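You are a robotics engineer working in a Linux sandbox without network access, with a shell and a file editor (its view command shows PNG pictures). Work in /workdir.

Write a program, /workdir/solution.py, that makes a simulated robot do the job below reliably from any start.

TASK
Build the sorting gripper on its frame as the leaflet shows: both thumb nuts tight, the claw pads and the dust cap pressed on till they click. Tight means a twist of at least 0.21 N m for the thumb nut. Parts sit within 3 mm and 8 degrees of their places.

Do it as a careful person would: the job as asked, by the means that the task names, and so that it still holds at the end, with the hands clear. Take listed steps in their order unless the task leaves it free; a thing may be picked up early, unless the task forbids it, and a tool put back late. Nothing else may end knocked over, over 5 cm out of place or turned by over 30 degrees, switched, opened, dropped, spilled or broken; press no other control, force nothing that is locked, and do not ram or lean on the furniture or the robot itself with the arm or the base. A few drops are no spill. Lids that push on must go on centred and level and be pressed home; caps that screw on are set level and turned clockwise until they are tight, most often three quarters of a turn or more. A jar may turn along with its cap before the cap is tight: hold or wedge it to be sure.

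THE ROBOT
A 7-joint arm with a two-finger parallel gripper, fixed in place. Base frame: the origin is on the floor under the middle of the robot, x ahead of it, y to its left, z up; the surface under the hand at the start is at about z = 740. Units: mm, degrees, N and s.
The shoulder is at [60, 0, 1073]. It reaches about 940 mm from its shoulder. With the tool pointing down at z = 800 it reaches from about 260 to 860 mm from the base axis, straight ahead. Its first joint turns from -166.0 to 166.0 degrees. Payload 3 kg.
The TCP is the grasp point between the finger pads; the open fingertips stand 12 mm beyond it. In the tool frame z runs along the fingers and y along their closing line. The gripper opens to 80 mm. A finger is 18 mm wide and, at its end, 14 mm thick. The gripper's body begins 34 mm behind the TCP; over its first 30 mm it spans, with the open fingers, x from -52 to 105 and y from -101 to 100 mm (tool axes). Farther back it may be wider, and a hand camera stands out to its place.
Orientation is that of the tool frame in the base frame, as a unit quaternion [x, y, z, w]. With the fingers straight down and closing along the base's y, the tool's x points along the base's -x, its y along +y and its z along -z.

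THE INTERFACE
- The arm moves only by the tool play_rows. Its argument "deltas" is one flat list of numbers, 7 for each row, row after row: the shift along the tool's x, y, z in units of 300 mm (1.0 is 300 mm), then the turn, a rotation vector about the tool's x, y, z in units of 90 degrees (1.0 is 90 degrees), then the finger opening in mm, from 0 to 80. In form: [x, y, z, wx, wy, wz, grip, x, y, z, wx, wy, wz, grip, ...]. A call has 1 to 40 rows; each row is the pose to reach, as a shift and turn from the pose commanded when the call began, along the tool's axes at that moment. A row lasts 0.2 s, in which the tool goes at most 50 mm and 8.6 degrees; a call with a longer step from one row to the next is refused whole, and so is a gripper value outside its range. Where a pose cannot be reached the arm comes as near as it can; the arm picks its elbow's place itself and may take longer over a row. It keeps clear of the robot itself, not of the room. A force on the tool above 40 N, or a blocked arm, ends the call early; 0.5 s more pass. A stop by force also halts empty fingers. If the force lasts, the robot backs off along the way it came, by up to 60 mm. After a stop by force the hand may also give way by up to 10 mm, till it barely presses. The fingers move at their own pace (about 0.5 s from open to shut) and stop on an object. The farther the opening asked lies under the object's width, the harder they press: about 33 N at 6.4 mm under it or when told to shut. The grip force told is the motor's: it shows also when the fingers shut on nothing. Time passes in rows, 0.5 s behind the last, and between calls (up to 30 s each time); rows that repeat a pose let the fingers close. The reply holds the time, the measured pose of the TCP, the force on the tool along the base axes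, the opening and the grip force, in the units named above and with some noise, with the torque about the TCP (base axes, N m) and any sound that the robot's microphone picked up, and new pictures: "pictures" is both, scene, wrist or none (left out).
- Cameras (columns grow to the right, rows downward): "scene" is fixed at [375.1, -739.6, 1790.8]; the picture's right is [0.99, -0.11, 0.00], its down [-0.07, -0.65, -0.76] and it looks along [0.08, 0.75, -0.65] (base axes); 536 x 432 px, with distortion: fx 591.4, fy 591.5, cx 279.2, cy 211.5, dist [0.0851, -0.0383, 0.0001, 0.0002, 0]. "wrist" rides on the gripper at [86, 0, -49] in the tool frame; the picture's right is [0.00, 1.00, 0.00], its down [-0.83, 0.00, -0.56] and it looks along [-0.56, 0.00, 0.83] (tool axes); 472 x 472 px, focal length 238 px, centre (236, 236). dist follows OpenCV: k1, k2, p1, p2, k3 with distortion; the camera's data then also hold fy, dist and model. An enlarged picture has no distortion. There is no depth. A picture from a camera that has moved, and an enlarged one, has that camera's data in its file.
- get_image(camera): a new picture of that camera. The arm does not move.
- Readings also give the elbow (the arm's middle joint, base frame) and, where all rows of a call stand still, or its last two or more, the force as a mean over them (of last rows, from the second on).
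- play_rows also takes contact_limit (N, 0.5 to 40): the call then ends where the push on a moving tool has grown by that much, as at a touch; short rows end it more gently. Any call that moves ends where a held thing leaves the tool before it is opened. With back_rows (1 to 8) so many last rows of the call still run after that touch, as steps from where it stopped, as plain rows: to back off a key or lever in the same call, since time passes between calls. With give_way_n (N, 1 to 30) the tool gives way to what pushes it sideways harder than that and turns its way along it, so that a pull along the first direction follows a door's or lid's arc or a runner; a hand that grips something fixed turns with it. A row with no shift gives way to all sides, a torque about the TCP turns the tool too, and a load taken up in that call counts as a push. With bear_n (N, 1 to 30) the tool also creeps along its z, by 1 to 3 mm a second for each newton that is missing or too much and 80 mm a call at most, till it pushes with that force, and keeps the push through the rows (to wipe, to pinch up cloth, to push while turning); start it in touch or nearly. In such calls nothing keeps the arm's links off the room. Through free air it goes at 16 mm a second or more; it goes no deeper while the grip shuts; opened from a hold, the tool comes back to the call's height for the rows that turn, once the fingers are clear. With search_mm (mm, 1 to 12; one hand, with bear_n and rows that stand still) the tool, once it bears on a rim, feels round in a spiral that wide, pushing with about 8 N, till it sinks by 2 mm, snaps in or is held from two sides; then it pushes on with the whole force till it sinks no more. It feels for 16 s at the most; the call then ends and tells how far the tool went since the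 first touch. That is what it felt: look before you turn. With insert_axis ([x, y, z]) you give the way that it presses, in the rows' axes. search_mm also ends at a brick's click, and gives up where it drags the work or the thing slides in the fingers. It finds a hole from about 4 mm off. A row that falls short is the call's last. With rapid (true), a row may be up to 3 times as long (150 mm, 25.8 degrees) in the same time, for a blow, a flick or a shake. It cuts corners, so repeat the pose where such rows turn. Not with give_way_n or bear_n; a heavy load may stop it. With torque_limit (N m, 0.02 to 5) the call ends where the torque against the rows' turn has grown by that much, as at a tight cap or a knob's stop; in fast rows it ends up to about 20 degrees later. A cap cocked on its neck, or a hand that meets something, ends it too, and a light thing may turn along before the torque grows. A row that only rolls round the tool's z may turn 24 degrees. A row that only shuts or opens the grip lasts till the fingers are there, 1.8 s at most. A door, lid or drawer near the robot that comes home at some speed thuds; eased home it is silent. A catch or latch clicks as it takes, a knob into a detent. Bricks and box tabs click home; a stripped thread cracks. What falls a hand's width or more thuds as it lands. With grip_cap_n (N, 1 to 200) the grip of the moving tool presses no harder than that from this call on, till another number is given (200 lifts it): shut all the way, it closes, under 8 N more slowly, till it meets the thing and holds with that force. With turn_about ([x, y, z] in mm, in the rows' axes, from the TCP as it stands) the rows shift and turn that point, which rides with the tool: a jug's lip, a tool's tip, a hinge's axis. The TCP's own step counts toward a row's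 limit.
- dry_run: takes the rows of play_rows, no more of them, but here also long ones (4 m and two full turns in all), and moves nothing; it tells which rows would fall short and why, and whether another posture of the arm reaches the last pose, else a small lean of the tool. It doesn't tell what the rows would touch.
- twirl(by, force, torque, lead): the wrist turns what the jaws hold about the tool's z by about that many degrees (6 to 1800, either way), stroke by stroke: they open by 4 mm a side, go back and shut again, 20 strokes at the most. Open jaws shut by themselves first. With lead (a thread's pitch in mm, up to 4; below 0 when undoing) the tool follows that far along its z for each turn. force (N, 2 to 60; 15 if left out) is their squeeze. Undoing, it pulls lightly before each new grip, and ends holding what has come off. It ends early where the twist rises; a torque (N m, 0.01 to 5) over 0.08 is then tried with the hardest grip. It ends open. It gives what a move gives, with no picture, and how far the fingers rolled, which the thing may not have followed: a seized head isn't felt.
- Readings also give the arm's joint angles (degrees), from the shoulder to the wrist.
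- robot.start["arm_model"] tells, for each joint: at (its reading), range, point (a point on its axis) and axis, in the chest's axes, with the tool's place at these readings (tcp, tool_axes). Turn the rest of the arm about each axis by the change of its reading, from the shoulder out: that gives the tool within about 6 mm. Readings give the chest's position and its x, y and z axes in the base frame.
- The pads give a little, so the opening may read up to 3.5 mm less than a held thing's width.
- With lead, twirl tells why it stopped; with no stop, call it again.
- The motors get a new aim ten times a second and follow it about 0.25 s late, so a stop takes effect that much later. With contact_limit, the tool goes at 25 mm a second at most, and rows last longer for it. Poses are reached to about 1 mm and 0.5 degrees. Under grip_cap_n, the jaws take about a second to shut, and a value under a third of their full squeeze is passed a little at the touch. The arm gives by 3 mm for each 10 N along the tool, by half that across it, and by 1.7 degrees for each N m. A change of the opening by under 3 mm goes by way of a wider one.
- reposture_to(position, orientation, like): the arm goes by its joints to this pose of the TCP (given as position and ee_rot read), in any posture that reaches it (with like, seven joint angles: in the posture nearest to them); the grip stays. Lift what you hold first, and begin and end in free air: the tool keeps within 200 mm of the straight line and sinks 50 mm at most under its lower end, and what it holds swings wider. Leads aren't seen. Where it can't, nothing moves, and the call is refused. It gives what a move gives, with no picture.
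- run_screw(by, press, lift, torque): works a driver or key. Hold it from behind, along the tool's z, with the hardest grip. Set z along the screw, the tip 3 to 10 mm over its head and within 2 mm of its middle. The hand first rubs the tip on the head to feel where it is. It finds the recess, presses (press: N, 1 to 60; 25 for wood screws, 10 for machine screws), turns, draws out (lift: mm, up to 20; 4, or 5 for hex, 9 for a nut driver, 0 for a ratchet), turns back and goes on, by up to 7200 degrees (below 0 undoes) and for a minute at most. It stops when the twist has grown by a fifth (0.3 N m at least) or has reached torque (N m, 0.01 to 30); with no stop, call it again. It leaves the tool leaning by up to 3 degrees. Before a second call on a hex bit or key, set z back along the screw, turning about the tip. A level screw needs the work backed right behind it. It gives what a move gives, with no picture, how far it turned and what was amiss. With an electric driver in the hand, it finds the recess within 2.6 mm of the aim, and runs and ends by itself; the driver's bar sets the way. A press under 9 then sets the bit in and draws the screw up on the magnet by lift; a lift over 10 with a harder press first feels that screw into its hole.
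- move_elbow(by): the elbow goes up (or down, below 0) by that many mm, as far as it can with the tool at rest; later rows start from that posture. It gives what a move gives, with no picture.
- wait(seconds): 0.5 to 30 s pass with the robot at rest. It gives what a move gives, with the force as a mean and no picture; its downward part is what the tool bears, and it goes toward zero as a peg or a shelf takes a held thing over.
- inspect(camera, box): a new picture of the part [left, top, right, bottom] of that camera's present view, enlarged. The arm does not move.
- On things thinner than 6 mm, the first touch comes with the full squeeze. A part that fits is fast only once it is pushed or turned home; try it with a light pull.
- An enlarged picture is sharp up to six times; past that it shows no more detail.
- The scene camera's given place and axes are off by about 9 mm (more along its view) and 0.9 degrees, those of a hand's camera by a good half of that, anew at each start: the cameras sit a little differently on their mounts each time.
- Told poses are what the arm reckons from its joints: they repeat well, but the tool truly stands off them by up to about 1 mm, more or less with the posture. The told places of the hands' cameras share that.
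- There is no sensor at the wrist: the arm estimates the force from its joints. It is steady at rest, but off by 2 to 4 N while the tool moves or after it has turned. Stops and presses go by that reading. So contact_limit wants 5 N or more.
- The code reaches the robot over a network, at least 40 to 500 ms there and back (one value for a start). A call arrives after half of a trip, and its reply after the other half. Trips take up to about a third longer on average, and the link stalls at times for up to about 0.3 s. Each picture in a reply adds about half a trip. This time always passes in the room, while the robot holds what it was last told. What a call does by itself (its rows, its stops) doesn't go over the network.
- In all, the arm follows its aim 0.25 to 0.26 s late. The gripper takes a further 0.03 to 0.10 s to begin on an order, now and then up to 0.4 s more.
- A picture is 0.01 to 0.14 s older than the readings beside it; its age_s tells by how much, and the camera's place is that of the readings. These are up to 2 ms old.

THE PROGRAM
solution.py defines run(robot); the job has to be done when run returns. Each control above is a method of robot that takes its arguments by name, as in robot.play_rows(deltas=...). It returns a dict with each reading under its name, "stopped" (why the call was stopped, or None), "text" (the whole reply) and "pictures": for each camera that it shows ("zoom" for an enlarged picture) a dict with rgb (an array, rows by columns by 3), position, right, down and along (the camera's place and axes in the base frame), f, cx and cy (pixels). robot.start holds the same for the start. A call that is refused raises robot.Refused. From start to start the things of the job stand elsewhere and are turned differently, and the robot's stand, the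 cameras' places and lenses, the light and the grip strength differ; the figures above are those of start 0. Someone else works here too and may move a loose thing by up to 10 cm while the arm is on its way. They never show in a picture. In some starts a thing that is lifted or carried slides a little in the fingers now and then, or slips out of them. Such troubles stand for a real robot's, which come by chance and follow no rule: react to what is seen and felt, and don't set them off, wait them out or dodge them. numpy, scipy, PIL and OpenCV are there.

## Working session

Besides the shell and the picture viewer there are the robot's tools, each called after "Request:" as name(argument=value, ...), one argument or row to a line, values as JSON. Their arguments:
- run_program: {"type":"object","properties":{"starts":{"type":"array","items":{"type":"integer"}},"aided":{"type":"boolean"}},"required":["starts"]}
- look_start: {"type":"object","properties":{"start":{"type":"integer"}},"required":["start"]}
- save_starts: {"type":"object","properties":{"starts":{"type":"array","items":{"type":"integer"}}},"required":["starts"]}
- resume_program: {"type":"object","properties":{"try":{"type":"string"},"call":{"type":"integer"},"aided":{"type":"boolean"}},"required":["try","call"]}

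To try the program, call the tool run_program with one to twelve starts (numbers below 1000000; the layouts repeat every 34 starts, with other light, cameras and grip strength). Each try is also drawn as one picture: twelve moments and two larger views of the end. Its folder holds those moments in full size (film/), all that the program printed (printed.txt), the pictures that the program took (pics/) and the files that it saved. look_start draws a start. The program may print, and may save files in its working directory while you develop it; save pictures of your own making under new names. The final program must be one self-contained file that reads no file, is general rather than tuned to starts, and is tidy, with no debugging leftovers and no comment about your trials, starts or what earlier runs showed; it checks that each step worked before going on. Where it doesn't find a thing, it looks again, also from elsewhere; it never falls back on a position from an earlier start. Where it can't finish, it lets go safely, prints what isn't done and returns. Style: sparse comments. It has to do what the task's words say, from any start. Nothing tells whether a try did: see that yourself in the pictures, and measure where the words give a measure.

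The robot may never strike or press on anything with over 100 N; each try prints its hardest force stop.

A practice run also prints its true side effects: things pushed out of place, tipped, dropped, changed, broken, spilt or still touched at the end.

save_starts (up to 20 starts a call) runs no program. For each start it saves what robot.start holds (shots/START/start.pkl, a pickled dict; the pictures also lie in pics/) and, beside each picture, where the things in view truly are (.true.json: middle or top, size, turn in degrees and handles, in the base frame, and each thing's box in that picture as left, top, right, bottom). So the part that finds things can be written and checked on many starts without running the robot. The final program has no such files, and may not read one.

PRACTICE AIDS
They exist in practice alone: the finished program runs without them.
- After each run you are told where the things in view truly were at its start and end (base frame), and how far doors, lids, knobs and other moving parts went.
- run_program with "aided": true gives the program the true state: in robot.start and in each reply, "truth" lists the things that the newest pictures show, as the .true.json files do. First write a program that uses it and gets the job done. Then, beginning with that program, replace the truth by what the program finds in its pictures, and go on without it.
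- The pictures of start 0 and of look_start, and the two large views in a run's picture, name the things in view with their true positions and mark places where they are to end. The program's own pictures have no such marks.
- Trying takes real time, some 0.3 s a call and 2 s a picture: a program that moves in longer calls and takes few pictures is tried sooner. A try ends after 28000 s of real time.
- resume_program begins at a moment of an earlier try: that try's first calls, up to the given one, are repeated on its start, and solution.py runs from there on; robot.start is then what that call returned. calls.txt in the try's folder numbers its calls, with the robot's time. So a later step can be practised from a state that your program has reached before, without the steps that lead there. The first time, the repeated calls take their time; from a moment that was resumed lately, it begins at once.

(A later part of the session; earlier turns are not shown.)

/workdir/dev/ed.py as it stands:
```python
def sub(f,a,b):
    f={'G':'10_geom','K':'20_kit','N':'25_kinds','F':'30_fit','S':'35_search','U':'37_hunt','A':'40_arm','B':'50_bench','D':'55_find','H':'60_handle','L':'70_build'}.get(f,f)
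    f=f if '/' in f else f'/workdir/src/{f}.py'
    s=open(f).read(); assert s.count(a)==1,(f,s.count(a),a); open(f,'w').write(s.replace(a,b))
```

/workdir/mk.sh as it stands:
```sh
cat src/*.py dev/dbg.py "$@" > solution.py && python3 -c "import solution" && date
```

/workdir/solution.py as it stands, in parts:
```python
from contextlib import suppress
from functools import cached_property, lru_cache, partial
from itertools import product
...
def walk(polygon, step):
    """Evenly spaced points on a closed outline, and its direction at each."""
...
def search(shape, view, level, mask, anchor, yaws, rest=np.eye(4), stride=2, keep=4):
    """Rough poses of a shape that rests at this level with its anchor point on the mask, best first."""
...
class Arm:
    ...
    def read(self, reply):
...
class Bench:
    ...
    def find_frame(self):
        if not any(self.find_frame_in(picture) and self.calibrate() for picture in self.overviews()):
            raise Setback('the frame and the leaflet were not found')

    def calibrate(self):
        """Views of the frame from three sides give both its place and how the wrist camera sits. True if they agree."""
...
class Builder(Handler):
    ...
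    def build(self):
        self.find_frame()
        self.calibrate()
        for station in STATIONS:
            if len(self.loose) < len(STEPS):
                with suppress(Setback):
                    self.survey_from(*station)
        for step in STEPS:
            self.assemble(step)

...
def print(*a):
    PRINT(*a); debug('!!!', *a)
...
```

```bash
cd /workdir && cat src/55_find.py src/60_handle.py
```

```text
# ---------------------------------------------------------------- looking for a part

STATIONS = [(340, -95, 330, 90), (-320, -95, 330, 90), (-200, -120, 240, 160), (200, -120, 240, 20),
            (300, 60, 260, 30), (0, 40, 240, 90), (-300, 60, 260, 150)]
HUNTING_GROUNDS = [(x, y, 0) for x in (0, -240, 240, -470, 470) for y in (-90, 130)]


class Missing(Setback):
    """A part is nowhere on the bench."""


class Finder(Bench):
    def hunt(self, kind, spot, radius, height):
        views = self.look_round(spot, radius, height)
        if len(views) < 2:
            raise Setback('the camera cannot get a view there')
        known = [(FRAME, self.frame)] + [p.solid for p in [*self.loose, *self.fitted.values()]
                                         if norm(p.middle - spot) < 1.5 * radius + p.kind.radius + 30]
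        return Hunt(kind, views, known, spot, [(LEAFLET, self.leaflet)])

    def examine(self, kind, T):
        """Takes a close look at a part that seems to lie at T. Returns it as it really lies, or None."""
        middle = apply(T, kind.middle)
        hunt = self.hunt(kind, middle, kind.radius + 16, 65 + 0.7 * kind.radius)
        finds = [hunt.refine(T)]
        if kind.radius < 35:
            finds += hunt.finds(middle + np.vstack([slab(-12, 12, -12, 12, z, hunt.cell) for z in range(-9, 10, 3)]))
        _, score, T = max(finds, key=lambda f: f[0])
        debug('examine', [(round(f[0], 2), round(f[1], 2), round(tilt_of(f[2]))) for f in finds], apply(inv(self.frame) @ T, kind.middle))
        for v in hunt.views: debug_keep('examine', v, kind.name, T)
        if score < 0.52:
            return None
        if kind.name in REVERSIBLE and T[2, 2] < 0:
            T = T @ pose(*kind.middle) @ twist([0, 0, 0, 180, 0, 0]) @ pose(*-kind.middle)
        part = Part(kind, T)
        if part.stands_on_table:
            part.T = pose(*part.middle[:2], TABLE, yaw_of(T)) @ pose(*-kind.middle[:2])
        if any(p.kind is kind and norm(p.middle - part.middle) < 8 for p in self.fitted.values()):
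            return None
        self.loose = [p for p in self.loose if p.kind is not kind or norm(p.middle - part.middle) > 8] + [part]
        return part

    def locate(self, kind, spot, radius=190):
        """Looks round a spot for a part of this kind that is not yet accounted for, however it lies."""
        spot = np.r_[spot[:2], TABLE + 20]
        hunt = self.hunt(kind, spot, radius, 160)
        spots = spot + np.vstack([slab(-radius, radius, -radius, radius, z, hunt.cell) for z in np.arange(-15, 85, hunt.cell)])
        spots = spots[(spots[:, 2] < Relief(hunt.known, TABLE, min(kind.radius, 60))(spots) + 22)
                      & (apply(inv(self.frame), spots)[:, 1] > TABLE_EDGE - 40)]
        finds = hunt.finds(spots)
        debug('locate', [(round(f[0], 2), round(f[1], 2), round(tilt_of(f[2]))) for f in finds])
        for v in hunt.views: debug_keep('hunt', v, kind.name, spot, self.frame, self.leaflet, [(p.kind.name, p.T) for p in [*self.loose, *self.fitted.values()]], [f[2] for f in finds])
        for _, score, T in finds[:3]:
            part = score > 0.42 and self.examine(kind, T)
            if part:
                return part
        return None

    def find(self, step, last_seen=None):
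        """A part for this step: the one that went astray at `last_seen`, else the one nearest to its seat."""
        kind, seat = step.kind, (self.frame @ step.seat)[:3, 3]
        if last_seen is not None:
            x, y, _ = apply(inv(self.frame), last_seen)
            self.survey_from(x, min(y - 60, 120), 260, 90, kind)
            part = self.locate(kind, last_seen)
            if part:
                return part
        grounds = sorted(apply(self.frame, HUNTING_GROUNDS), key=lambda g: norm(g - (seat if last_seen is None else last_seen)))
        looks = [partial(self.survey_from, *s) for s in STATIONS] + [partial(self.locate, kind, g) for g in grounds]
        while not any(p.kind is kind for p in self.loose):
            if not looks:
                raise Missing('it was not found')
            with suppress(Setback):
                looks.pop(0)()
        return min((p for p in self.loose if p.kind is kind), key=lambda p: norm(p.middle - seat))


# ---------------------------------------------------------------- picking up and setting down

RELEASE_GAP = 8.0
NUDGE = 20.0


class Lost(Setback):
    """A part has to be looked for again, starting at this spot."""

    def __init__(self, why, spot):
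        super().__init__(why)
        self.spot = np.array(spot)


class Grasp:
    """The tool's pose `G` in a part's axes. As they shut, the fingers turn the part by `swing` into line."""

    def __init__(self, G, width, gap, swing=np.eye(4)):
        self.G, self.width, self.opening, self.swing = G, width, min(width + gap, 80.0), swing
        self.square = np.allclose(swing, np.eye(4))

    def at(self, T):
        return T @ self.swing @ self.G


def overhang(lean):
    """How far the leaning fingers reach below the TCP."""
    return TIP * np.cos(np.radians(lean)) + 9 * abs(np.sin(np.radians(lean)))


def way_out(T):
    """The most nearly upward direction that runs along the finger pads."""
    return unit(UP - T[:3, 1] * T[2, 1])


def from_above(grip, heading, lean=0.0, gap=14.0, skew=0.0, higher=0.0):
    G = tool_at(grip.x, grip.y, grip.tip + higher + overhang(lean), heading, lean)
    return Grasp(G, grip.width, gap + abs(skew), pose(grip.x, grip.y, 0, skew) @ pose(-grip.x, -grip.y))


def upright_grasps(kind):
    """The grasps from a part's upper side, each with a cost for its awkwardness."""
    leans = [s * a for a in (0, 10, 17, 23, 28, 33, 38, 43) for s in SIDES][1:]
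    for rank, grip in enumerate(kind.grips):
        skews = (0, 15, -15, 30, -30, 42, -42) if kind.radius > 25 and 10 < grip.width < 25 else (0,)
        for heading, lean, skew, higher in product(grip.headings, leans, skews, (0, grip.spare)):
            cost = abs(lean) + 0.7 * abs(skew) + 2 * higher + 2 * rank + 30 * (grip.width < 10)
            yield cost, from_above(grip, heading, lean, 12, skew, higher)


def righting_grasps(part):
    """The grasps on a part that has tipped over; those that let the hand turn it furthest cost least."""
    floor = max(part.skin[:, 2].min(), TABLE) + 2.8
    for pinch in part.kind.pinches:
        lines = [part.T @ tool_at(*pinch.point, heading, 0, pinch.roll) for heading in pinch.headings]
        lines = sorted((line for line in lines if abs(line[2, 1]) < 0.75), key=lambda line: abs(line[2, 1]))
        lines = [line for n, line in enumerate(lines) if n < 10 or abs(line[2, 1]) < 0.1]
        for line, lean in product(lines, (-27, -20, -10, 0, 15, 30, 43)):
            x, y, z = line[2, :3]
            slope, back = np.degrees(np.arcsin(y)), way_out(line)
            T = line @ twist([0, 0, 0, 0, np.degrees(np.arctan2(-x, -z)) + lean, 0])
            deepest = min((line[2, 3] - abs(y) * (pinch.width / 2 + 20) - floor) / back[2], overhang(lean))
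            for depth in np.arange(deepest, 1.5, -4):
                G = inv(part.T) @ shifted(T, (overhang(lean) - depth) * back)
                cost = 30 + release_pose(part.kind, G, pinch.width)[0] + 0.2 * abs(lean) + 2 * max(9 - depth, 0) + abs(slope)
                yield cost, Grasp(G, pinch.width, 14)
                yield cost + 8, Grasp(G, pinch.width, 7)
                if abs(slope) > 15:
                    yield cost + 25, Grasp(G, pinch.width, 22, G @ twist([0, 0, 0, np.clip(slope, -25, 25), 0, 0]) @ inv(G))


def release_pose(kind, G, width):
    """The attitude in which to let a part go over the table: upright, or else resting on the way there.

    Returns its cost and the pose, raised as far as the hand needs."""
    hand = hand_skin(width + RELEASE_GAP)
    slack = np.where(np.arange(len(hand)) < len(BODY_SKIN), 7.2, 1.2)
    tools = [G, *[tool_at(0, 0, 0, 0, lean) for lean in range(-20, 66, 5)], *[tool_at(0, 0, 0, 0, 0, 40 * s) for s in SIDES]]
    options = []
    for tool in tools:
        A = tool @ inv(G)
        A = shifted(A, [*-apply(A, kind.middle)[:2], -apply(A, kind.skin)[:, 2].min()])
        fall, tilt = max(0.0, (slack - apply(A @ G, hand)[:, 2]).max()), tilt_of(A)
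        if kind.name in REVERSIBLE:
            tilt = min(tilt, 180 - tilt)
        resting = min(75 + abs(tilt - 88), 150 + abs(tilt - 180))
        left = min(max(tilt, 2 * tilt - 35), resting) if kind.radius < 35 else 1.5 * tilt
        options.append((left + 0.8 * fall + 1000 * (tool[2, 2] > -0.4), raised(A, fall)))
    return min(options, key=lambda o: o[0])


def look_height(kind):
    return 45 + 0.4 * kind.radius


class Handler(Finder):
    def __init__(self, robot):
        super().__init__(robot)
        self.failed_grasps, self.least_stretch, self.most_stretch = [], 0.0, np.inf

    def room_for_hand(self, T, opening, rise, but=None):
        """The hand's clearance at T; negative if it cannot get there from `rise` above."""
        skin, body = apply(T, hand_skin(opening)), apply(T, BODY_SKIN)
        if not (body[:, 2].min() > TABLE + 7 and skin[:, 2].min() > TABLE + 1 and in_reach(T, 2) and in_reach(raised(T, rise))):
            return -1.0
        return min(clearance(skin, self.solids(but), 8), clearance(body, [but.solid] if but else [], 8))

    def room_for_part(self, kind, T, but, enough):
        part = Part(kind, T)
        return (clearance(np.vstack([part.skin[::2], part.middle]), self.solids(but), enough) >= enough
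                and not any(part.overlaps(p) for p in self.loose if p is not but))

    def failed_before(self, T):
        return (any(norm((F - T)[:3, 3]) < 6 and norm(turn_of(inv(F) @ T)) < 15 for F in self.failed_grasps)
                or not self.least_stretch < posture(T)[0] < self.most_stretch)

    def note_out_of_reach(self, T):
        stretch = posture(T)[0]
        if stretch < 300:
            self.least_stretch = max(self.least_stretch, stretch + 20)
        elif stretch > 690:
            self.most_stretch = min(self.most_stretch, stretch - 5)

    def seat_for(self, step, seat, G, width, room=0.8):
        """Of the seat's equivalent turns the handiest for this grasp, with its cost; None if none will do."""
        handiest = 110 if step.kind.name == 'nut' else wrist_turn(self.frame @ tool_at(*step.seat[:3, 3], 90))
        turns = [seat @ pose(yaw=a) for a in np.arange(0, 360, step.kind.period or 5)]
        for S in sorted(turns, key=lambda S: abs(wrist_turn(S @ G) - handiest)):
            if self.room_for_hand(S @ G, width + RELEASE_GAP, step.drop + 12) > room:
                return S, abs(wrist_turn(S @ G) - handiest) / 30
        return None

    def seating_grasps(self, step):
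        """The most upright grasps with which the hand can bring a part onto this seat, with their costs."""
        grip, found = step.kind.grips[0], []
        for leans in ((0,), (12, -12), (20, -20)):
            for lean, heading in product(leans, grip.headings):
                seat = self.seat_for(step, self.frame @ step.seat, from_above(grip, heading, lean).G, grip.width)
                if seat:
                    found += [(seat[1] + cost, from_above(grip, heading, lean, gap)) for gap, cost in ((14, 0), (7, 4))]
            if found:
                return found
        raise Setback(f'the hand cannot get at the seat of the {step.name}')

    def best_grasp(self, grasps, part, T, handiest=20, weight=1 / 60):
        options = []
        for cost, grasp in grasps if tilt_of(T) < 25 else ():
            room = self.room_for_hand(grasp.at(T), grasp.opening, look_height(part.kind), part)
            if room > 1.5 and not self.failed_before(grasp.at(T)):
                options.append((cost + weight * abs(wrist_turn(grasp.at(T)) - handiest) - room, grasp))
        return min(options, key=lambda o: o[0])[1] if options else None

    def fetching_grasp(self, part):
        """The plainest of all grasps that get at the part, or None."""
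        kind, tilt, options = part.kind, tilt_of(part.T), []
        for cost, grasp in [*(upright_grasps(kind) if tilt < 60 else ()), *(righting_grasps(part) if tilt > 20 else ())]:
            T = grasp.at(part.T)
            stretch, turn, _ = posture(T)
            strain = max(stretch - 700, 225 - stretch, 0) + max(abs(turn - 45) - 130, 0) / 3
            if T[2, 2] < -0.65:
                options.append((cost + strain + 60 * self.failed_before(T), grasp))
        options.sort(key=lambda o: o[0])
        best, least = None, np.inf
        for cost, grasp in options:
            if cost >= least:
                break
            room = self.room_for_hand(grasp.at(part.T), grasp.opening, look_height(kind), part)
            cost += 10 * max(5 - room, 0)
            swings_freely = grasp.square or not part.stands_on_table
            if room > 1 and cost < least and (swings_freely or self.room_for_part(kind, part.T @ grasp.swing, part, 1)):
                best, least = grasp, cost
        return best

    def free_place(self, attitude, grasps):
        """The nearest clear place on the table for the held part, where one of these grasps can take it up again."""
        held, kind, G = self.held, self.held.kind, inv(self.held.T)
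        here, yaw = self.arm.T[:2, 3], heading_of(self.arm.T) - heading_of(attitude @ G)
        settled = Part(kind, raised(attitude, TABLE)).stands_on_table
        near, far = (320, 760) if settled else (400, 660)
        spots = [s for s in apply(self.frame, slab(-480, 480, -150, 180, 0, 22)) if near < distance_out(s) < far]
        turns = (0, 25, -25, 50, -50, 90, -90, 135, -135, 180)
        choices = sorted(product(spots, turns), key=lambda c: norm(c[0][:2] - here) + abs(c[1]))
        for room, (spot, turn) in product((20, 8) if settled else (45, 20), choices):
            T = pose(*spot, yaw + turn) @ attitude
            if (apply(inv(self.frame) @ T, kind.skin)[:, 1].min() > TABLE_EDGE + 2 * room
                    and (settled or posture(T @ G)[0] > 400) and in_reach(T @ G, 5 if settled else 30)
                    and self.room_for_part(kind, T, None, room)
                    and self.room_for_hand(T @ G, held.width + (RELEASE_GAP if settled else 30), 45) > 6
                    and (not (settled and grasps) or self.best_grasp(grasps, Part(kind, T), T))
                    and self.route(raised(T @ G, 35))):
                return Part(kind, T)
        return None

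    def seize(self, part, grasp):
        """Looks at the part once more and shuts the fingers on it."""
        arm, kind = self.arm, part.kind
        arm.opening = grasp.opening
        self.travel(raised(grasp.at(part.T), look_height(kind)))
        self.loose.remove(part)
        view = self.close_up(part.skin, 12)
        spread, least = (ON_TABLE, 0.58) if part.stands_on_table else ((0.3, 0.3, 0.3, 0.3, 0.3, 0.3), 0.4)
        T, score = fit(kind.shape, part.T, [view], spread, (5, 2, 1), kind.step, self.solids())
        debug('table', score, colour_share(kind, T, view), d6(part.T, T))
        debug_keep('table', view, kind.name, T)
        part.T = T if kind.period else shifted(part.T, (T - part.T)[:3, 3])
        goal = grasp.at(part.T)
        back = way_out(goal)
        self.failed_grasps.append(goal)
        if score < least:
            raise Lost('it is not where it was', part.middle)
        arm.fell_short = False
        if (not arm.move(shifted(goal, 32 * back)) or arm.lower(shifted(goal, 5 * back), 10) > 2
                or arm.lower(goal, 10) > 2 or norm((arm.T - goal)[:3, 3]) > 3.5):
            if arm.fell_short:
                self.note_out_of_reach(goal)
            debug('short', d6(goal, arm.T), arm.reply['joint angles'], np.array(posture(goal)), arm.reply['contact_force'])
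            arm.draw_back(50, back)
            raise Lost('the fingers did not get round it', part.middle)
        arm.set_opening(0)
        debug('grip', arm.width, arm.reply['grip_force'], d6(goal, arm.T))
        if abs(arm.width - grasp.width + 1) > 3:
            arm.set_opening(grasp.opening)
            arm.draw_back(50, back)
            raise Lost('the fingers missed it', part.middle)
        self.failed_grasps.pop()
        x, _, z = (inv(arm.T) @ goal)[:3, 3]
        self.held = Part(kind, pose(x, 0, z) @ inv(grasp.G))
        self.held.width = grasp.width

    def pick(self, part, grasp):
        self.seize(part, grasp)
        if part.stands_on_table:
            free = self.arm.move(raised(self.arm.T, 35), 100)
        else:
            free = self.arm.move(raised(self.arm.T, 35), 25, contact_limit=25)
        self.check_held()
        if not free:
            self.let_go()
            self.arm.draw_back(50)
            raise Lost('it is caught on something', part.middle)

    def check_held(self):
        if self.arm.width < max(self.held.width - 7, 3):
            spot, self.held = self.arm.T[:3, 3], None
            self.arm.draw_back(45)
            raise Lost('it slipped out of the fingers', spot)

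    def carry(self, goal):
        try:
            self.travel(goal, 150)
        finally:
            self.check_held()

    def look_in_hand(self):
        """Measures how the part sits in the fingers. Returns how far it has slid, in mm."""
        held, kind = self.held, self.held.kind
        view = self.close_up(apply(self.arm.T, held.skin), 16)
        tool, solids = self.arm.T, self.solids()

        def match(x, z, pitch, turning):
            T = tool @ twist([x, 0, z, 0, pitch, 0]) @ held.T
            return fit(kind.shape, T, [view], (3, 0.5, 3, 0.3, turning, 0.7), (4, 2, 1), kind.step, solids, inv(held.T))

        T, score = match(0, 0, 0, 0)
        slides = [(0, 0, 0), (0, 5, 0), *[(0, 0, p) for p in (7, -7, 15, -15, 25, -25)], (5, 3, 0), (-5, 0, 0), (0, 10, 0)]
        for slide in slides:
            other, better = match(*slide, 4)
            if better > score + (0.04 if kind.radius < 30 else 0):
                T, score = other, better
            if score > 0.74:
                break
        debug('hand', score, d6(tool, T @ inv(held.T)), self.arm.width)
        debug_keep('hand', view, kind.name, T, tool, inv(held.T))
        if score < 0.5:
            self.arm.rest()
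            self.check_held()
            raise Setback('it is not seen clearly in the fingers')
        before, held.T = held.skin, inv(tool) @ T
        return float(norm(held.skin - before).max())

    def let_go(self, gap=RELEASE_GAP):
        self.arm.set_opening(self.held.width + gap)
        self.held = None

    def put_down(self, grasps=()):
        """Sets the held part on a clear place, or else on what is below it. Returns it as it was let go."""
        arm, kind, G = self.arm, self.held.kind, inv(self.held.T)
        part = self.free_place(release_pose(kind, G, self.held.width)[1], grasps)
        if part:
            self.carry(raised(part.T @ G, 35))
        else:
            part = Part(kind, arm.T @ self.held.T).on_table()
        debug('put down', tilt_of(part.T), part.skin[:, 2].min() - TABLE, 180 - tilt_of(part.T @ G), np.array(posture(part.T @ G)))
        if arm.lower(raised(part.T @ G, -1), 7) > 15:
            self.check_held()
            part.T = raised(part.T, arm.height - (part.T @ G)[2, 3])
        self.let_go(RELEASE_GAP if part.stands_on_table else 30)
        arm.draw_back(45)
        return part

    def pushes(self, part):
        """The ways in which the shut fingers can push a part aside or drag it by its top, each with the room that it gains."""
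        solids, bulk = self.solids(part), apply(part.T, part.kind.bulk)
        low, top = bulk[:, 2].min(), bulk[:, 2].max()
        crown, fingers = bulk[bulk[:, 2] > top - 1.5].mean(0), hand_skin(0)
        for angle in range(0, 360, 20):
            way = pose(yaw=angle)[:3, 0]
            if (apply(inv(self.frame), part.middle + 3 * NUDGE * way)[1] < TABLE_EDGE + 30
                    or not all(clearance(bulk + 2 * UP + share * NUDGE * way, solids, 1) for share in (0.3, 0.6, 1))):
                continue
            gain = sum(clearance([part.middle + NUDGE * way + z * UP], solids, 60) for z in (5, 20, 45))
            for depth, lean, turn in product((min(10, top - low - 3), 4, 1.5), (0, 25, -25), (0, 90, 180, 270)):
                T = tool_at(*(part.middle if depth > 2 else crown)[:2], top - depth + overhang(lean), angle + turn, lean)
                while depth > 2 and clearance(apply(T, fingers), [part.solid], 2) < 2:
                    T = shifted(T, -2 * way)
                stroke = [shifted(T, share * (NUDGE + 3) * way) for share in (0, 0.5, 1)]
                if not self.failed_before(T) and all(self.room_for_hand(S, 0, 45, part) > 1.5 for S in stroke):
                    yield gain, stroke
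                    break

    def nudge(self, part):
        """Pushes a part that the fingers cannot get round. Returns it as it should lie then."""
        arm = self.arm
        _, stroke = max(self.pushes(part), key=lambda push: push[0], default=(0, None))
        if stroke:
            debug('nudge', apply(inv(self.frame), stroke[0][:3, 3]), apply(inv(self.frame), stroke[-1][:3, 3]), 180 - tilt_of(stroke[0]))
            self.failed_grasps.append(stroke[0])
            arm.opening = 0.0
            self.travel(raised(stroke[0], 45))
        self.loose.remove(part)
        if not stroke:
            raise Lost('the hand cannot get at it', part.middle)
        if arm.lower(stroke[0], 8) < 2:
            arm.move(stroke[-1], 15, contact_limit=8)
        moved = (arm.T - stroke[0])[:3, 3] * [1, 1, 0]
        arm.follow([shifted(arm.T, -2 * unit(moved)), raised(arm.T, 50)], 60)
        return Part(part.kind, shifted(part.T, moved))

    def take(self, part, grasps):
        """Ends with the part in the hand, held by one of these grasps. Moves it or sets it upright first if need be."""
        for _ in range(6):
            self.straighten_arm(part.middle)
            grasp = self.best_grasp(grasps, part, part.T)
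            if grasp:
                return self.pick(part, grasp)
            grasp = self.fetching_grasp(part)
            if grasp:
                debug('fetch', tilt_of(part.T), turn_of(inv(tool_at(0, 0, 0, heading_of(grasp.at(part.T)))) @ grasp.at(part.T)), turn_of(grasp.swing), grasp.width, distance_out(part.middle))
                self.pick(part, grasp)
            moved = self.put_down(grasps) if grasp else self.nudge(part)
            if grasp and grasp.square and moved.stands_on_table:
                part = moved
                self.loose.append(part)
                continue
            part = self.examine(moved.kind, (moved.on_table() if grasp else moved).T) or self.locate(moved.kind, moved.middle)
            if not part:
                raise Lost('it rolled away', moved.middle)
        raise Setback('it could not be got into the hand')
```

```bash
cd /workdir && cat src/30_fit.py src/35_search.py src/37_hunt.py
```

```text
# ---------------------------------------------------------------- pictures and edge fitting

class View:
    """A picture without distortion; `mount` corrects the camera pose that came with it."""

    def __init__(self, picture, mount=np.eye(4), blockers=()):
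        self.rgb = np.ascontiguousarray(picture['rgb'], np.uint8)
        self.f, self.centre = float(picture['f']), np.array([picture['cx'], picture['cy']], float) - 0.5
        self.told = np.eye(4)
        axes = np.c_[picture['right'], picture['down'], picture['along']]
        self.told[:3, :3] = Rotation.from_matrix(axes).as_matrix()
        self.told[:3, 3] = picture['position']
        self.blockers, self.white = list(blockers), None
        self.masks, self.maps = {}, None
        self.size = np.array(self.rgb.shape[1::-1])
        self.tone = np.log(cv2.GaussianBlur(self.rgb.astype(np.float32), (0, 0), 0.9) + 25)
        self.remount(mount)

    def remount(self, mount):
        self.T = self.told @ mount
        self.eye = self.T[:3, 3]

    def mask(self, colour):
        if colour not in self.masks:
            self.masks[colour] = colour_mask(self, colour)
        return self.masks[colour]

    def edge_maps(self):
        if self.maps is None:
            self.maps = edge_maps(self.tone)
        return self.maps

    def project(self, points, T=None):
        T = self.T if T is None else T
        local = (np.asarray(points, float) - T[:3, 3]) @ T[:3, :3]
        return self.centre + self.f * local[..., :2] / np.maximum(local[..., 2:], 1e-3)

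    def mm_per_px(self, points):
        return np.maximum((np.asarray(points, float) - self.eye) @ self.T[:3, 2], 1.0) / self.f

    def shows(self, points, margin=4):
        px = self.project(points)
        return ((px > margin) & (px < self.size - 1 - margin)).all(-1)

    def on_level(self, px, z):
        px = (np.asarray(px, float) - self.centre) / self.f
        ray = px @ self.T[:3, :2].T + self.T[:3, 2]
        return self.eye + ray * (z - self.eye[2]) / np.minimum(ray[..., 2:], -1e-3)

    def normals(self, points, along):
        px = self.project(points)
        way = unit(self.project(points + 0.1 * along) - px)
        return px, np.stack([-way[..., 1], way[..., 0]], -1)


def sample(image, px):
    flat = px.reshape(-1, 2).astype(np.float32)
    grid = np.resize(flat, (len(flat) // 1024 + 1, 1024, 2))
    out = cv2.remap(image, grid, None, cv2.INTER_LINEAR, borderMode=cv2.BORDER_REPLICATE)
    return out.reshape(-1, *image.shape[2:])[:len(flat)].reshape(*px.shape[:-1], *image.shape[2:])


class Matches:
    """For each model edge point, the picture's edges that lie across it within `reach` mm."""

    def __init__(self, view, T, points, along, reach, step):
        self.view, self.points = view, points
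        world = apply(T, points)
        self.px, self.normal = view.normals(world, along @ T[:3, :3].T)
        self.scale = view.mm_per_px(world)
        self.sigma = np.hypot(0.12, 0.3 * self.scale)
        typical = float(np.median(self.scale))
        pitch = max(0.5, 0.08 / typical)
        span = max(2, int(round(0.15 / typical / pitch)))
        n = int(np.clip(reach / typical, 3, 90) / pitch) + span + 1
        across = np.arange(-n, n + 1) * pitch
        beside = np.linspace(-1, 1, 5) * np.clip(min(0.4 * step, 0.7) / typical, 1, 6)
        way = self.normal[:, ::-1] * [1, -1]
        grid = (self.px[:, None, None] + self.normal[:, None, None] * across[:, None, None]
                + way[:, None, None] * beside[:, None])
        profile = sample(view.tone, grid).mean(2)
        change = profile[:, 2 * span:] - profile[:, :-2 * span]
        grey = change.mean(-1)
        slope = np.sqrt(grey ** 2 + 1.5 * ((change - grey[..., None]) ** 2).mean(-1))
        floor = np.median(slope, 1, keepdims=True) if slope.shape[1] > 8 * span else slope.min(1, keepdims=True)
        left, mid, right = slope[:, :-2], slope[:, 1:-1], slope[:, 2:]
        peak = np.where((mid > left) & (mid >= right), np.maximum(mid - floor, 0), 0)
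        where = across[span + 1:-span - 1] + pitch * 0.5 * (left - right) / np.minimum(left - 2 * mid + right, -1e-6)
        best = np.argsort(-peak, 1)[:, :4]
        self.where, strength = np.take_along_axis(where, best, 1), np.take_along_axis(peak, best, 1)
        self.worth = strength ** 2 / (strength ** 2 + 0.04 ** 2) * (strength / (strength[:, :1] + 1e-6)) ** 0.35

    def moved(self, T, camera=None):
        return ((self.view.project(apply(T, self.points), camera) - self.px) * self.normal).sum(1)

    def choose(self, moved, tolerance):
        """The likeliest edge for each point, and how much it counts."""
        tolerance = np.maximum(tolerance, 2.5 * self.sigma)
        off = (self.where - moved[:, None]) * (self.scale / tolerance)[:, None]
        weight = self.worth * np.exp(-0.5 * np.minimum(off ** 2, 60))
        pick, rows = weight.argmax(1), np.arange(len(moved))
        return self.where[rows, pick], weight[rows, pick]


def settle(matches, motion, spread, tolerances, start=None):
    """Robust Gauss-Newton. motion(x, matches) gives the points' travel; spread is the prior on x."""
    spread = np.asarray(spread, float)
    free = np.flatnonzero(spread > 0)
    x = np.zeros(len(spread)) if start is None else start.copy()
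    gain = np.concatenate([m.scale / m.sigma for m in matches])
    for tolerance in tolerances:
        now = [motion(x, m) for m in matches]
        target, weight = (np.concatenate(v) for v in zip(*[m.choose(d, tolerance) for m, d in zip(matches, now)]))
        now = np.concatenate(now)
        slopes = np.array([np.concatenate([motion(x + 0.01 * np.eye(len(x))[k], m) for m in matches]) - now
                           for k in free]).T / 0.01
        w = 0.3 * weight * gain ** 2
        system = slopes.T @ (slopes * w[:, None]) + np.diag(spread[free] ** -2.0)
        x[free] += np.linalg.solve(system, slopes.T @ (w * (target - now)) - x[free] / spread[free] ** 2)
    return x


def gather(shape, T, views, reach, step, others=()):
    found = [(view, *visible_edges(shape, T, view, step, others)) for view in views]
    return [Matches(view, T, points, along, reach, step) for view, points, along in found if len(points) > 3]


def fit(shape, T, views, spread, reaches=(4, 1.5), step=1.5, others=(), about=np.eye(4)):
    """Refine a pose on the edges of the pictures. Returns it with the share of edges confirmed."""
    before, after = T @ about, inv(about)
    x, matches = np.zeros(6), []
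    for reach in reaches:
        matches = gather(shape, before @ twist(x) @ after, views, reach, step, others)
        if sum(len(m.points) for m in matches) < 12:
            return T, 0.0
        tolerances = np.geomspace(reach / 2, reach / 7, 5)
        x = settle(matches, lambda v, m: m.moved(before @ twist(v) @ after), spread, tolerances, x)
    T = before @ twist(x) @ after
    return T, float(np.concatenate([m.choose(m.moved(T), 0.4)[1] for m in matches]).mean())


def fit_with_mount(shape, T, mount, views, reaches, step=3):
    """Like fit for a shape on the table, but also refines the camera mount that the views share."""
    x, spread = np.zeros(12), (15, 15, 0, 0, 0, 3, 10, 10, 15, 1.5, 1.5, 1.5)
    for reach in reaches:
        matches = gather(shape, T @ twist(x), views, reach, step)
        x = settle(matches, lambda v, m: m.moved(T @ twist(v), m.view.told @ mount @ twist(v[6:])),
                   spread, np.geomspace(reach / 2, reach / 6, 6), x)
        for view in views:
            view.remount(mount @ twist(x[6:]))
    return T @ twist(x), mount @ twist(x[6:])


# ---------------------------------------------------------------- searching a picture

def colour_mask(view, colour):
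    """Pixels that may have this colour, judged against the table's."""
    rgb = np.log(cv2.GaussianBlur(view.rgb.astype(np.float32), (0, 0), 1.2) + 6) - view.white
    red, yellow = rgb[..., 0] - rgb[..., 1], rgb[..., 1] - rgb[..., 2]
    warm, light = red + yellow, rgb.mean(-1)
    if colour == 'black':
        small = cv2.resize(light, None, fx=0.25, fy=0.25, interpolation=cv2.INTER_AREA)
        n = int(np.clip(view.f / 18, 9, 99))
        around = cv2.resize(cv2.morphologyEx(small, cv2.MORPH_CLOSE, np.ones((n, n))), light.shape[::-1])
        return (light < around - 0.15) & (np.abs(warm) < 0.6)
    return {'orange': (red > 0.35) & (yellow > 0.1), 'brass': (red > 0) & (red < 0.65) & (yellow > 0.24),
            'red': (red > 0.55) & (yellow < 0.35), 'blue': warm < -0.5, 'slate': warm < -0.2,
            'grey': np.abs(warm + 0.1) < 0.45}[colour]


def edge_maps(tone):
    """For eight directions, how surely an edge crosses near each pixel."""
    gx, gy = (cv2.Sobel(tone, cv2.CV_32F, *d) / 8 for d in ((1, 0), (0, 1)))
    xx, yy, xy = (cv2.GaussianBlur(g.mean(-1), (0, 0), 0.8) for g in (gx * gx, gy * gy, gx * gy))
    power, angle = np.hypot(xx - yy, 2 * xy), 0.5 * np.arctan2(2 * xy, xx - yy)
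    sure = power / (power + 0.012 ** 2 + 6 * np.median(power) + 0.5 * cv2.GaussianBlur(power, (0, 0), 3))
    maps = [sure * np.cos(angle - k * np.pi / 8).astype(np.float32) ** 6 for k in range(8)]
    return np.array([cv2.GaussianBlur(cv2.dilate(m, np.ones((3, 3))), (0, 0), 0.8) for m in maps])


def search(shape, view, level, mask, anchor, yaws, rest=np.eye(4), stride=2, keep=4):
    """Rough poses of a shape that rests at this level with its anchor point on the mask, best first."""
    maps = view.edge_maps()
    anchor = apply(rest, anchor)
    px = np.argwhere(mask[::stride, ::stride])[:, ::-1] * stride
    spots = view.on_level(px, level + anchor[2])
    step = sum(cv2.arcLength(o.astype(np.float32), True) for p in shape for o in (p.outline, *p.holes)) / 70
    tiles = np.unique(np.floor(px / (0.3 * view.f)), axis=0, return_inverse=True)[1].ravel()
    found = []
    for tile in np.unique(tiles):
        here = spots[tiles == tile]
        middle = here.mean(0)
        for yaw in yaws:
            T = pose(*middle, yaw) @ pose(*-anchor) @ rest
            edges = [e for prism in shape for e in prism.edges(apply(inv(T), view.eye), step)]
            points = apply(T, np.vstack([e[0] for e in edges]))
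            normal = view.normals(points, np.vstack([e[1] for e in edges]) @ T[:3, :3].T)[1]
            way = np.round(np.arctan2(normal[:, 1], normal[:, 0]) * 8 / np.pi).astype(int) % 8
            shifts = here - middle
            for part in (slice(None, None, 4), slice(None)):
                at = np.clip(np.rint(view.project(points[part] + shifts[:, None])), 0, view.size - 1).astype(int)
                score = maps[way[part], at[..., 1], at[..., 0]].mean(1)
                order = np.argsort(-score)[:20 + len(score) // 12]
                shifts, score = shifts[order], score[order]
            found += [(s, middle + d, shifted(T, d)) for s, d in distinct(zip(score, shifts), 12, 2)]
    return [(s, T) for s, _, T in distinct(sorted(found, key=lambda f: -f[0]), 12, keep)]


def distinct(ranked, apart, most):
    kept = []
    for item in ranked:
        if all(norm(item[1] - other[1]) > apart for other in kept):
            kept.append(item)
            if len(kept) == most:
                break
    return kept


def undistorted(picture):
    if 'dist' not in picture:
        return picture
    f, cx, cy = picture['f'], picture['cx'] - 0.5, picture['cy'] - 0.5
    lens = np.array([[f, 0, cx], [0, picture.get('fy', f), cy], [0, 0, 1.0]])
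    ideal = np.array([[f, 0, cx], [0, f, cy], [0, 0, 1.0]])
    rgb = np.ascontiguousarray(picture['rgb'], np.uint8)
    return {**picture, 'rgb': cv2.undistort(rgb, lens, np.asarray(picture['dist'], float), None, ideal)}


def table_white(views):
    """The commonest bright colour, which is the table's."""
    rgb = np.log(np.vstack([cv2.blur(v.rgb, (5, 5))[::6, ::6].reshape(-1, 3) for v in views]) + 6.0)
    light = rgb.mean(1)
    return np.median(rgb[light >= np.median(light)], 0).astype(np.float32)


# ---------------------------------------------------------------- finding a part that has fallen

def silhouettes(view, solids):
    mask = np.zeros(view.rgb.shape[:2], np.uint8)
    for shape, T in solids:
        for prism in shape:
            outline = prism.outline if len(prism.outline) > 8 else np.vstack([prism.outline, walk(prism.outline, 15)[0]])
            corners = apply(T, np.vstack([at_height(outline, z) for z in (prism.z0, prism.z1)]))
            corners = corners[(corners - view.eye) @ view.T[:3, 2] > 8]
            if len(corners) > 2:
                cv2.fillConvexPoly(mask, cv2.convexHull(np.rint(view.project(corners)).astype(np.int32)), 1)
    return mask > 0


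def crossing(view, points, along):
    """Pixels of edge points, and which of the eight edge maps each belongs to."""
    px, normal = view.normals(points, along)
    return px, np.round(np.arctan2(normal[:, 1], normal[:, 0]) * 8 / np.pi).astype(int) % 8


def unexplained_edges(view, known, width):
    """The view's edge maps without the edges of the known things."""
    explained = np.zeros(view.edge_maps().shape, np.uint8)
    for shape, T in known:
        points, along = visible_edges([Prism(p.outline, p.z0, p.z1, p.holes) for p in shape], T, view, 1.5, known)
        px, way = crossing(view, apply(T, points), along @ T[:3, :3].T)
        x, y = np.rint(px).astype(int).T
        for beside in (-1, 0, 1):
            explained[(way + beside) % 8, y, x] = 1
    return view.edge_maps() * np.array([cv2.dilate(m, np.ones((width, width))) == 0 for m in explained])


@lru_cache(None)
def aspect(kind, direction):
    """Some of the edge points that a part shows in this direction."""
    eye = kind.middle + 220 * unit(np.array(direction))
    found = [e for prism in kind.shape for e in prism.edges(eye, kind.step)]
    points, along = np.vstack([e[0] for e in found]), np.vstack([e[1] for e in found])
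    seen = np.flatnonzero(~hidden_by(kind.shape, np.eye(4), points, eye))
    seen = seen[np.linspace(0, len(seen) - 1, 56).astype(int)]
    return points[seen], along[seen]


class Hunt:
    """Looks in several views at once for a part in any attitude."""

    def __init__(self, kind, views, known, spot, ignored=()):
        self.kind, self.views, self.known = kind, views, known
        self.cell = 2.3 + kind.radius / 15
        self.centre = kind.anchor if kind.radius > 60 else kind.middle
        self.maps, self.hints = [], []
        for view in views:
            mm = 1 / float(view.mm_per_px(spot))
            maps = unexplained_edges(view, known + view.blockers, 2 * int(1.5 * mm + 1.5) + 1)
            maps *= ~silhouettes(view, [*ignored, *view.blockers])
            if kind.colour != 'grey':
                maps *= cv2.dilate(view.mask(kind.colour).astype(np.uint8), np.ones((2 * int(2.5 * mm + 1) + 1,) * 2))
            self.hints.append(cv2.GaussianBlur(maps.max(0), (0, 0), min(0.6 * kind.radius, 16) * mm))
            slack = np.ones((2 * int(0.25 * self.cell * mm) + 1,) * 2)
            self.maps.append(np.array([cv2.GaussianBlur(cv2.dilate(m, slack), (0, 0), 0.2 * self.cell * mm) for m in maps]))

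    def likely_places(self, spots):
        """Groups of spots round those that look most promising."""
        shown = np.array([view.shows(spots) for view in self.views])
        hints = np.array([sample(hint, view.project(spots)) for view, hint in zip(self.views, self.hints)])
        votes = np.where(shown, np.sqrt(hints), 0.2).mean(0) * (shown.sum(0) > 1)
        spots = spots[np.argsort(-votes)[:20000]]
        reach = max(20, self.kind.radius)
        for _ in range(5 if self.kind.radius < 60 else 2):
            if len(spots):
                near = norm((spots - spots[0])[:, :2]) < reach
                yield spots[near][:int(200 + 12 * self.kind.radius)]
                spots = spots[~near]

    def agreement(self, T, shifts, every=1):
        total = 0
        for view, maps in zip(self.views, self.maps):
            direction = np.rint(4 * unit((view.eye - T[:3, 3]) @ T[:3, :3] - self.kind.middle))
            points, along = (a[::every] for a in aspect(self.kind, tuple(direction)))
            points = apply(T, points)
            way = crossing(view, points, along @ T[:3, :3].T)[1]
            at = np.clip(np.rint(view.project(points + shifts[:, None])), 0, view.size - 1).astype(int)
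            total = total + maps[way, at[..., 1], at[..., 0]].mean(1)
        return total / len(self.views)

    def rough_poses(self, spots):
        found, step = [], 57 * self.cell / self.kind.radius
        for tilt in self.kind.tilts:
            turned = []
            for yaw in np.arange(0, 360 if 1 < tilt_of(tilt) < 179 else self.kind.period or 1, step):
                T = pose(*spots[0], yaw) @ tilt @ pose(*-self.centre)
                shifts = spots - spots[0]
                shifts = shifts[np.argsort(-self.agreement(T, shifts, 5))[:30]]
                scores = self.agreement(T, shifts)
                turned.append((scores.max(), shifted(T, shifts[scores.argmax()])))
            found += sorted(turned, key=lambda f: -f[0])[:2]
        return sorted(found, key=lambda f: -f[0])[:8]

    def refine(self, T):
        """Returns the weight of evidence for the fitted pose, the share of its edges confirmed, and the pose."""
        kind, step = self.kind, self.kind.radius / 40 + 0.8
        turns = (0, 10, 20) if kind.period == 30 else (0,)
        T, score = max((fit(kind.shape, T @ pose(yaw=a), self.views, (5, 5, 8, 12, 12, 12 * (kind.period > 0)),
                            (2 * self.cell, self.cell, 2), step, self.known, pose(*kind.middle)) for a in turns),
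                       key=lambda f: f[1])
        if apply(T, kind.skin)[:, 2].min() < TABLE - 4 - kind.radius / 20:
            return 0.0, 0.0, T
        edges = sum(len(visible_edges(kind.shape, T, view, step, self.known)[0]) for view in self.views)
        return (score + self.agreement(T, np.zeros((1, 3)))[0]) * edges ** 0.25, score, T

    def finds(self, spots):
        """The best pose at each likely place, best first."""
        places = [self.rough_poses(group) for group in self.likely_places(spots)]
        least = 0.75 * max((poses[0][0] for poses in places), default=0)
        refined = [[self.refine(T) for rough, T in poses if rough > least] for poses in places]
        return sorted((max(fits, key=lambda f: f[0]) for fits in refined if fits), key=lambda f: -f[0])
```

```bash
cd /workdir && ls runs/027_start72 | head -20; grep -n -E " 7(8[0-9]|9[0-5])\.[0-9]" runs/027_start72/calls.txt | cut -c1-300 | head -30
```

```text
calls.txt
film
film.png
k001_leaflet.pkl
k002_leaflet.pkl
k003_survey.pkl
k004_survey.pkl
k005_table.pkl
k006_hand.pkl
k007_placed.pkl
k008_table.pkl
k009_hand.pkl
k010_placed.pkl
k011_table.pkl
k012_hand.pkl
k013_placed.pkl
k014_table.pkl
k015_hand.pkl
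k016_placed.pkl
k017_table.pkl
378:378 780.4 s play_rows
379:379 781.4 s play_rows
380:380 782.4 s play_rows
381:381 783.5 s play_rows
382:382 784.5 s play_rows
383:383 785.9 s play_rows
384:384 789.8 s play_rows
385:385 791.2 s play_rows
386:386 793.5 s play_rows
387:387 795.0 s play_rows
```

```bash
cd /workdir && for d in runs/027_start*; do echo $d; grep -E "^calibrated" $d/log.txt | cut -c1-220; done; grep -h -i -E "crack|thud" runs/02[347]*/log.txt | cut -c1-160 | head -10; python3 -m pyflakes --version; cat runs/027_start72/printed.txt
```

```text
runs/027_start68
calibrated 0.81 [391.91 393.29 740.  ] -45.02 [ 0.67 -7.68 -1.01] [-0.37  0.42  0.37]
calibrated 0.8 [391.72 393.2  740.  ] -45.15 [ 0.9  -7.53 -1.45] [-0.35  0.34  0.46]
runs/027_start69
calibrated 0.8 [555.09 150.15 740.  ] -90.12 [-3.82 -1.79  2.12] [ 0.49 -0.43  0.31]
calibrated 0.79 [555.13 150.08 740.  ] -90.12 [-3.92 -1.6   1.93] [ 0.49 -0.43  0.3 ]
runs/027_start71
calibrated 0.75 [504.59  50.01 740.  ] -90.05 [-3.07 -2.74  7.08] [ 0.05  0.25 -0.21]
calibrated 0.74 [504.89  49.87 740.  ] -90.11 [-3.11 -2.78  7.23] [ 0.02  0.18 -0.18]
runs/027_start72
calibrated 0.79 [504.69  99.63 740.  ] -89.76 [-3.48 -0.87 13.21] [ 0.29  0.46 -0.18]
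calibrated 0.79 [504.72  99.59 740.  ] -89.98 [-3.08 -1.08 13.32] [0.3  0.33 0.01]
runs/027_start73
calibrated 0.78 [462.96 463.09 740.  ] -44.97 [-0.36 -0.14 -1.92] [ 0.47 -0.05 -0.14]
calibrated 0.78 [462.97 462.98 740.  ] -45.06 [-0.35 -0.23 -1.97] [ 0.45 -0.09 -0.05]
runs/027_start76
calibrated 0.78 [427.67 357.54 740.  ] -44.82 [-2.26 -6.03 10.55] [-0.04 -0.14 -0.18]
calibrated 0.78 [427.57 357.52 740.  ] -44.75 [-2.37 -6.13 10.46] [-0.05 -0.1  -0.24]
runs/027_start77
calibrated 0.79 [392.57 463.8  740.  ] -45.0 [ -4.54  -0.27 -12.07] [ 0.25  0.6  -0.32]
calibrated 0.79 [392.56 463.81 740.  ] -45.17 [ -4.25  -0.28 -12.11] [ 0.24  0.52 -0.16]
runs/027_start78
calibrated 0.8 [554.9   99.89 740.  ] -90.17 [ 1.62  1.26 -3.14] [-0.2  -0.32 -0.02]
calibrated 0.79 [554.64  99.85 740.  ] -89.99 [ 1.36  1.57 -3.6 ] [-0.21 -0.22 -0.16]
runs/027_start89
calibrated 0.8 [554.42 100.05 740.  ] -89.95 [-3.06 -0.98  6.61] [-0.48  0.41  0.04]
calibrated 0.8 [554.5   99.83 740.  ] -90.14 [-2.69 -1.13  6.68] [-0.52  0.27  0.2 ]
runs/027_start91
calibrated 0.74 [357.06 427.43 740.  ] -45.11 [-5.82 -0.62  5.88] [ 0.21 -0.14 -0.07]
calibrated 0.73 [357.01 427.53 740.  ] -44.85 [-6.04 -0.88  6.07] [ 0.19 -0.03 -0.29]
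runs/027_start93
calibrated 0.79 [504.98 100.94 740.  ] -89.83 [-3.06 -1.85 -8.83] [ 0.26 -0.08 -0.36]
calibrated 0.79 [504.72 101.   740.  ] -90.23 [-2.23 -2.05 -8.99] [ 0.21 -0.32 -0.06]
runs/027_start96
calibrated 0.79 [555.24  99.82 740.  ] -90.11 [-4.55  4.42  3.43] [ 0.32 -0.22  0.44]
calibrated 0.8 [555.3   99.87 740.  ] -90.16 [-4.33  4.65  3.6 ] [ 0.37 -0.27  0.48]
The gripper is built.
python3.13: No module named pyflakes
```

```bash
cd /workdir && for d in runs/027_start*; do echo "$d snaps: $(grep -c -i -E "snap|click" $d/log.txt) pulls: $(grep -c '^pull' $d/log.txt)"; grep '!!!' $d/log.txt | head -5; done
```

```text
runs/027_start68 snaps: 3 pulls: 2
!!! The gripper is built.
runs/027_start69 snaps: 3 pulls: 2
!!! The gripper is built.
runs/027_start71 snaps: 3 pulls: 2
!!! The gripper is built.
runs/027_start72 snaps: 3 pulls: 2
!!! The gripper is built.
runs/027_start73 snaps: 3 pulls: 2
!!! left bush: it slipped out of the fingers
!!! left bush: it slipped out of the fingers
!!! right bush: it slipped out of the fingers
!!! right link: the fingers missed it
!!! The gripper is built.
runs/027_start76 snaps: 3 pulls: 2
!!! The gripper is built.
runs/027_start77 snaps: 3 pulls: 2
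!!! left link: it slipped out of the fingers
!!! left link: it is not where it was
!!! right link: it slipped out of the fingers
!!! cover: it slipped out of the fingers
!!! The gripper is built.
runs/027_start78 snaps: 3 pulls: 2
!!! left pad: it is not where it was
!!! The gripper is built.
runs/027_start89 snaps: 3 pulls: 2
!!! left bush: it slipped out of the fingers
!!! The gripper is built.
runs/027_start91 snaps: 3 pulls: 2
!!! The gripper is built.
runs/027_start93 snaps: 3 pulls: 2
!!! right claw: it is not where it was
!!! left nut: it slipped out of the fingers
!!! The gripper is built.
runs/027_start96 snaps: 3 pulls: 2
!!! right bush: it is not where it was
!!! The gripper is built.
```

```bash
cd /workdir && cp -r src src_v3 && python3 - <<'E'
exec(open('dev/ed.py').read())
sub('L', "        self.find_frame()\n        self.calibrate()\n", "        self.find_frame()\n")
sub('G', "from contextlib import suppress\n", '''"""Builds the sorting gripper on its frame.

The frame and the parts are found by fitting their edges in the pictures. Each part is picked up, measured
in the fingers, lowered onto its seat by touch and looked at there before the next one is fetched.
"""
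from contextlib import suppress
''')
E
cat > dev/clean.py <<'E'
import glob, re, ast, sys
text = ''.join(open(f).read() for f in sorted(glob.glob('src/*.py')))
lines = [l for l in text.split('\n') if not re.search(r'\bdebug(_keep|_reply)?\(', l)]
text = '\n'.join(lines)
text = re.sub(r'\n{2,}(# -{20,})', r'\n\n\n\1', text).rstrip('\n') + '\n'
tree = ast.parse(text)
open('solution.py', 'w').write(text)
loads = [n.id for n in ast.walk(tree) if isinstance(n, ast.Name) and isinstance(n.ctx, ast.Load)]
attrs = [n.attr for n in ast.walk(tree) if isinstance(n, ast.Attribute) and isinstance(n.ctx, ast.Load)]
for n in ast.walk(tree):
    if isinstance(n, (ast.FunctionDef, ast.ClassDef)) and n.name not in loads + attrs and n.name not in ('run', '__init__'):
        print('unused def', n.name)
    if isinstance(n, (ast.Import, ast.ImportFrom)):
        for a in n.names:
            if (a.asname or a.name) not in loads: print('unused import', a.name)
    if isinstance(n, ast.Attribute) and isinstance(n.ctx, ast.Store) and n.attr not in attrs:
        print('unused attr', n.attr, n.lineno)
    if isinstance(n, ast.FunctionDef):
        l = {m.id for m in ast.walk(n) if isinstance(m, ast.Name) and isinstance(m.ctx, ast.Load)}
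        for m in ast.walk(n):
            if isinstance(m, ast.Name) and isinstance(m.ctx, ast.Store) and m.id not in l and m.id != '_': print('unused local', n.name, m.id, m.lineno)
        for a in n.args.args:
            if a.arg not in l and a.arg != 'self': print('unused arg', n.name, a.arg)
for n in tree.body:
    if isinstance(n, ast.Assign):
        for t in n.targets:
            if isinstance(t, ast.Name) and t.id not in loads: print('unused global', t.id)
print(len(text.split('\n')), 'lines; longest', max(map(len, text.split('\n'))), '; over 120:', sum(len(l) > 120 for l in text.split('\n')))
E
echo 'python3 dev/clean.py && python3 -c "import solution" && grep -n -i -E "debug|pickle|open\(|trial|start [0-9]" solution.py; date' > clean.sh; sh clean.sh; awk 'length>120 {print FILENAME": "FNR": "$0}' src/*.py | grep -v debug
```

```text
unused def __call__
1881 lines; longest 128 ; over 120: 20
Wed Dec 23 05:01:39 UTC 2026
src/25_kinds.py: 47:          [Grip(0, 0, 8.5, 56, (90, 270), 1), Grip(0, 0, 5, 24, (0, 180)), *[Grip(18 * s, 0, 17, 8, FLATS) for s in SIDES]],
src/37_hunt.py: 8:             outline = prism.outline if len(prism.outline) > 8 else np.vstack([prism.outline, walk(prism.outline, 15)[0]])
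src/37_hunt.py: 61:             self.maps.append(np.array([cv2.GaussianBlur(cv2.dilate(m, slack), (0, 0), 0.2 * self.cell * mm) for m in maps]))
src/50_bench.py: 142:         """The upper arm rolls aside as the hand swings round, which costs reach. Undoes that, high up and facing a spot."""
src/50_bench.py: 151:                 arm.read(self.robot.reposture_to(position=arm.reply['position'], orientation=arm.reply['ee_rot'], like=like))
src/50_bench.py: 239:                 search(LEAFLET, view, T[2, 3], behind, (0, 0, 0), yaw_of(T) + np.arange(-36, 36, 1.5), LEAFLET_LEAN, keep=2)]
src/50_bench.py: 266:         T, score = max((fit(FRAME, T, views, (15, 15, 15, 1, 1, 3), (12, 6, 3), 4) for _, T in found), key=lambda f: f[1])
src/55_find.py: 48:         spots = spot + np.vstack([slab(-radius, radius, -radius, radius, z, hunt.cell) for z in np.arange(-15, 85, hunt.cell)])
src/55_find.py: 69:         grounds = sorted(apply(self.frame, HUNTING_GROUNDS), key=lambda g: norm(g - (seat if last_seen is None else last_seen)))
src/60_handle.py: 66:                 cost = 30 + release_pose(part.kind, G, pinch.width)[0] + 0.2 * abs(lean) + 2 * max(9 - depth, 0) + abs(slope)
src/60_handle.py: 70:                     yield cost + 25, Grasp(G, pinch.width, 22, G @ twist([0, 0, 0, np.clip(slope, -25, 25), 0, 0]) @ inv(G))
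src/60_handle.py: 79:     tools = [G, *[tool_at(0, 0, 0, 0, lean) for lean in range(-20, 66, 5)], *[tool_at(0, 0, 0, 0, 0, 40 * s) for s in SIDES]]
src/60_handle.py: 105:         if not (body[:, 2].min() > TABLE + 7 and skin[:, 2].min() > TABLE + 1 and in_reach(T, 2) and in_reach(raised(T, rise))):
src/60_handle.py: 157:         for cost, grasp in [*(upright_grasps(kind) if tilt < 60 else ()), *(righting_grasps(part) if tilt > 20 else ())]:
src/60_handle.py: 266:         slides = [(0, 0, 0), (0, 5, 0), *[(0, 0, p) for p in (7, -7, 15, -15, 25, -25)], (5, 3, 0), (-5, 0, 0), (0, 10, 0)]
src/60_handle.py: 303:         """The ways in which the shut fingers can push a part aside or drag it by its top, each with the room that it gains."""
src/60_handle.py: 314:                 T = tool_at(*(part.middle if depth > 2 else crown)[:2], top - depth + overhang(lean), angle + turn, lean)
src/60_handle.py: 356:             part = self.examine(moved.kind, (moved.on_table() if grasp else moved).T) or self.locate(moved.kind, moved.middle)
src/70_build.py: 33:             shape, place, spread = claw.kind.shape, self.frame @ pose(step.seat[0, 3], 0, 28.5), (0.7, 0.7, 0.3, 0, 0, 0.4)
src/70_build.py: 167:         return seat if norm(off[:, :2]).max() < 3.5 and -3 < off[:, 2].min() and off[:, 2].max() < step.drop - 1 else None
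```

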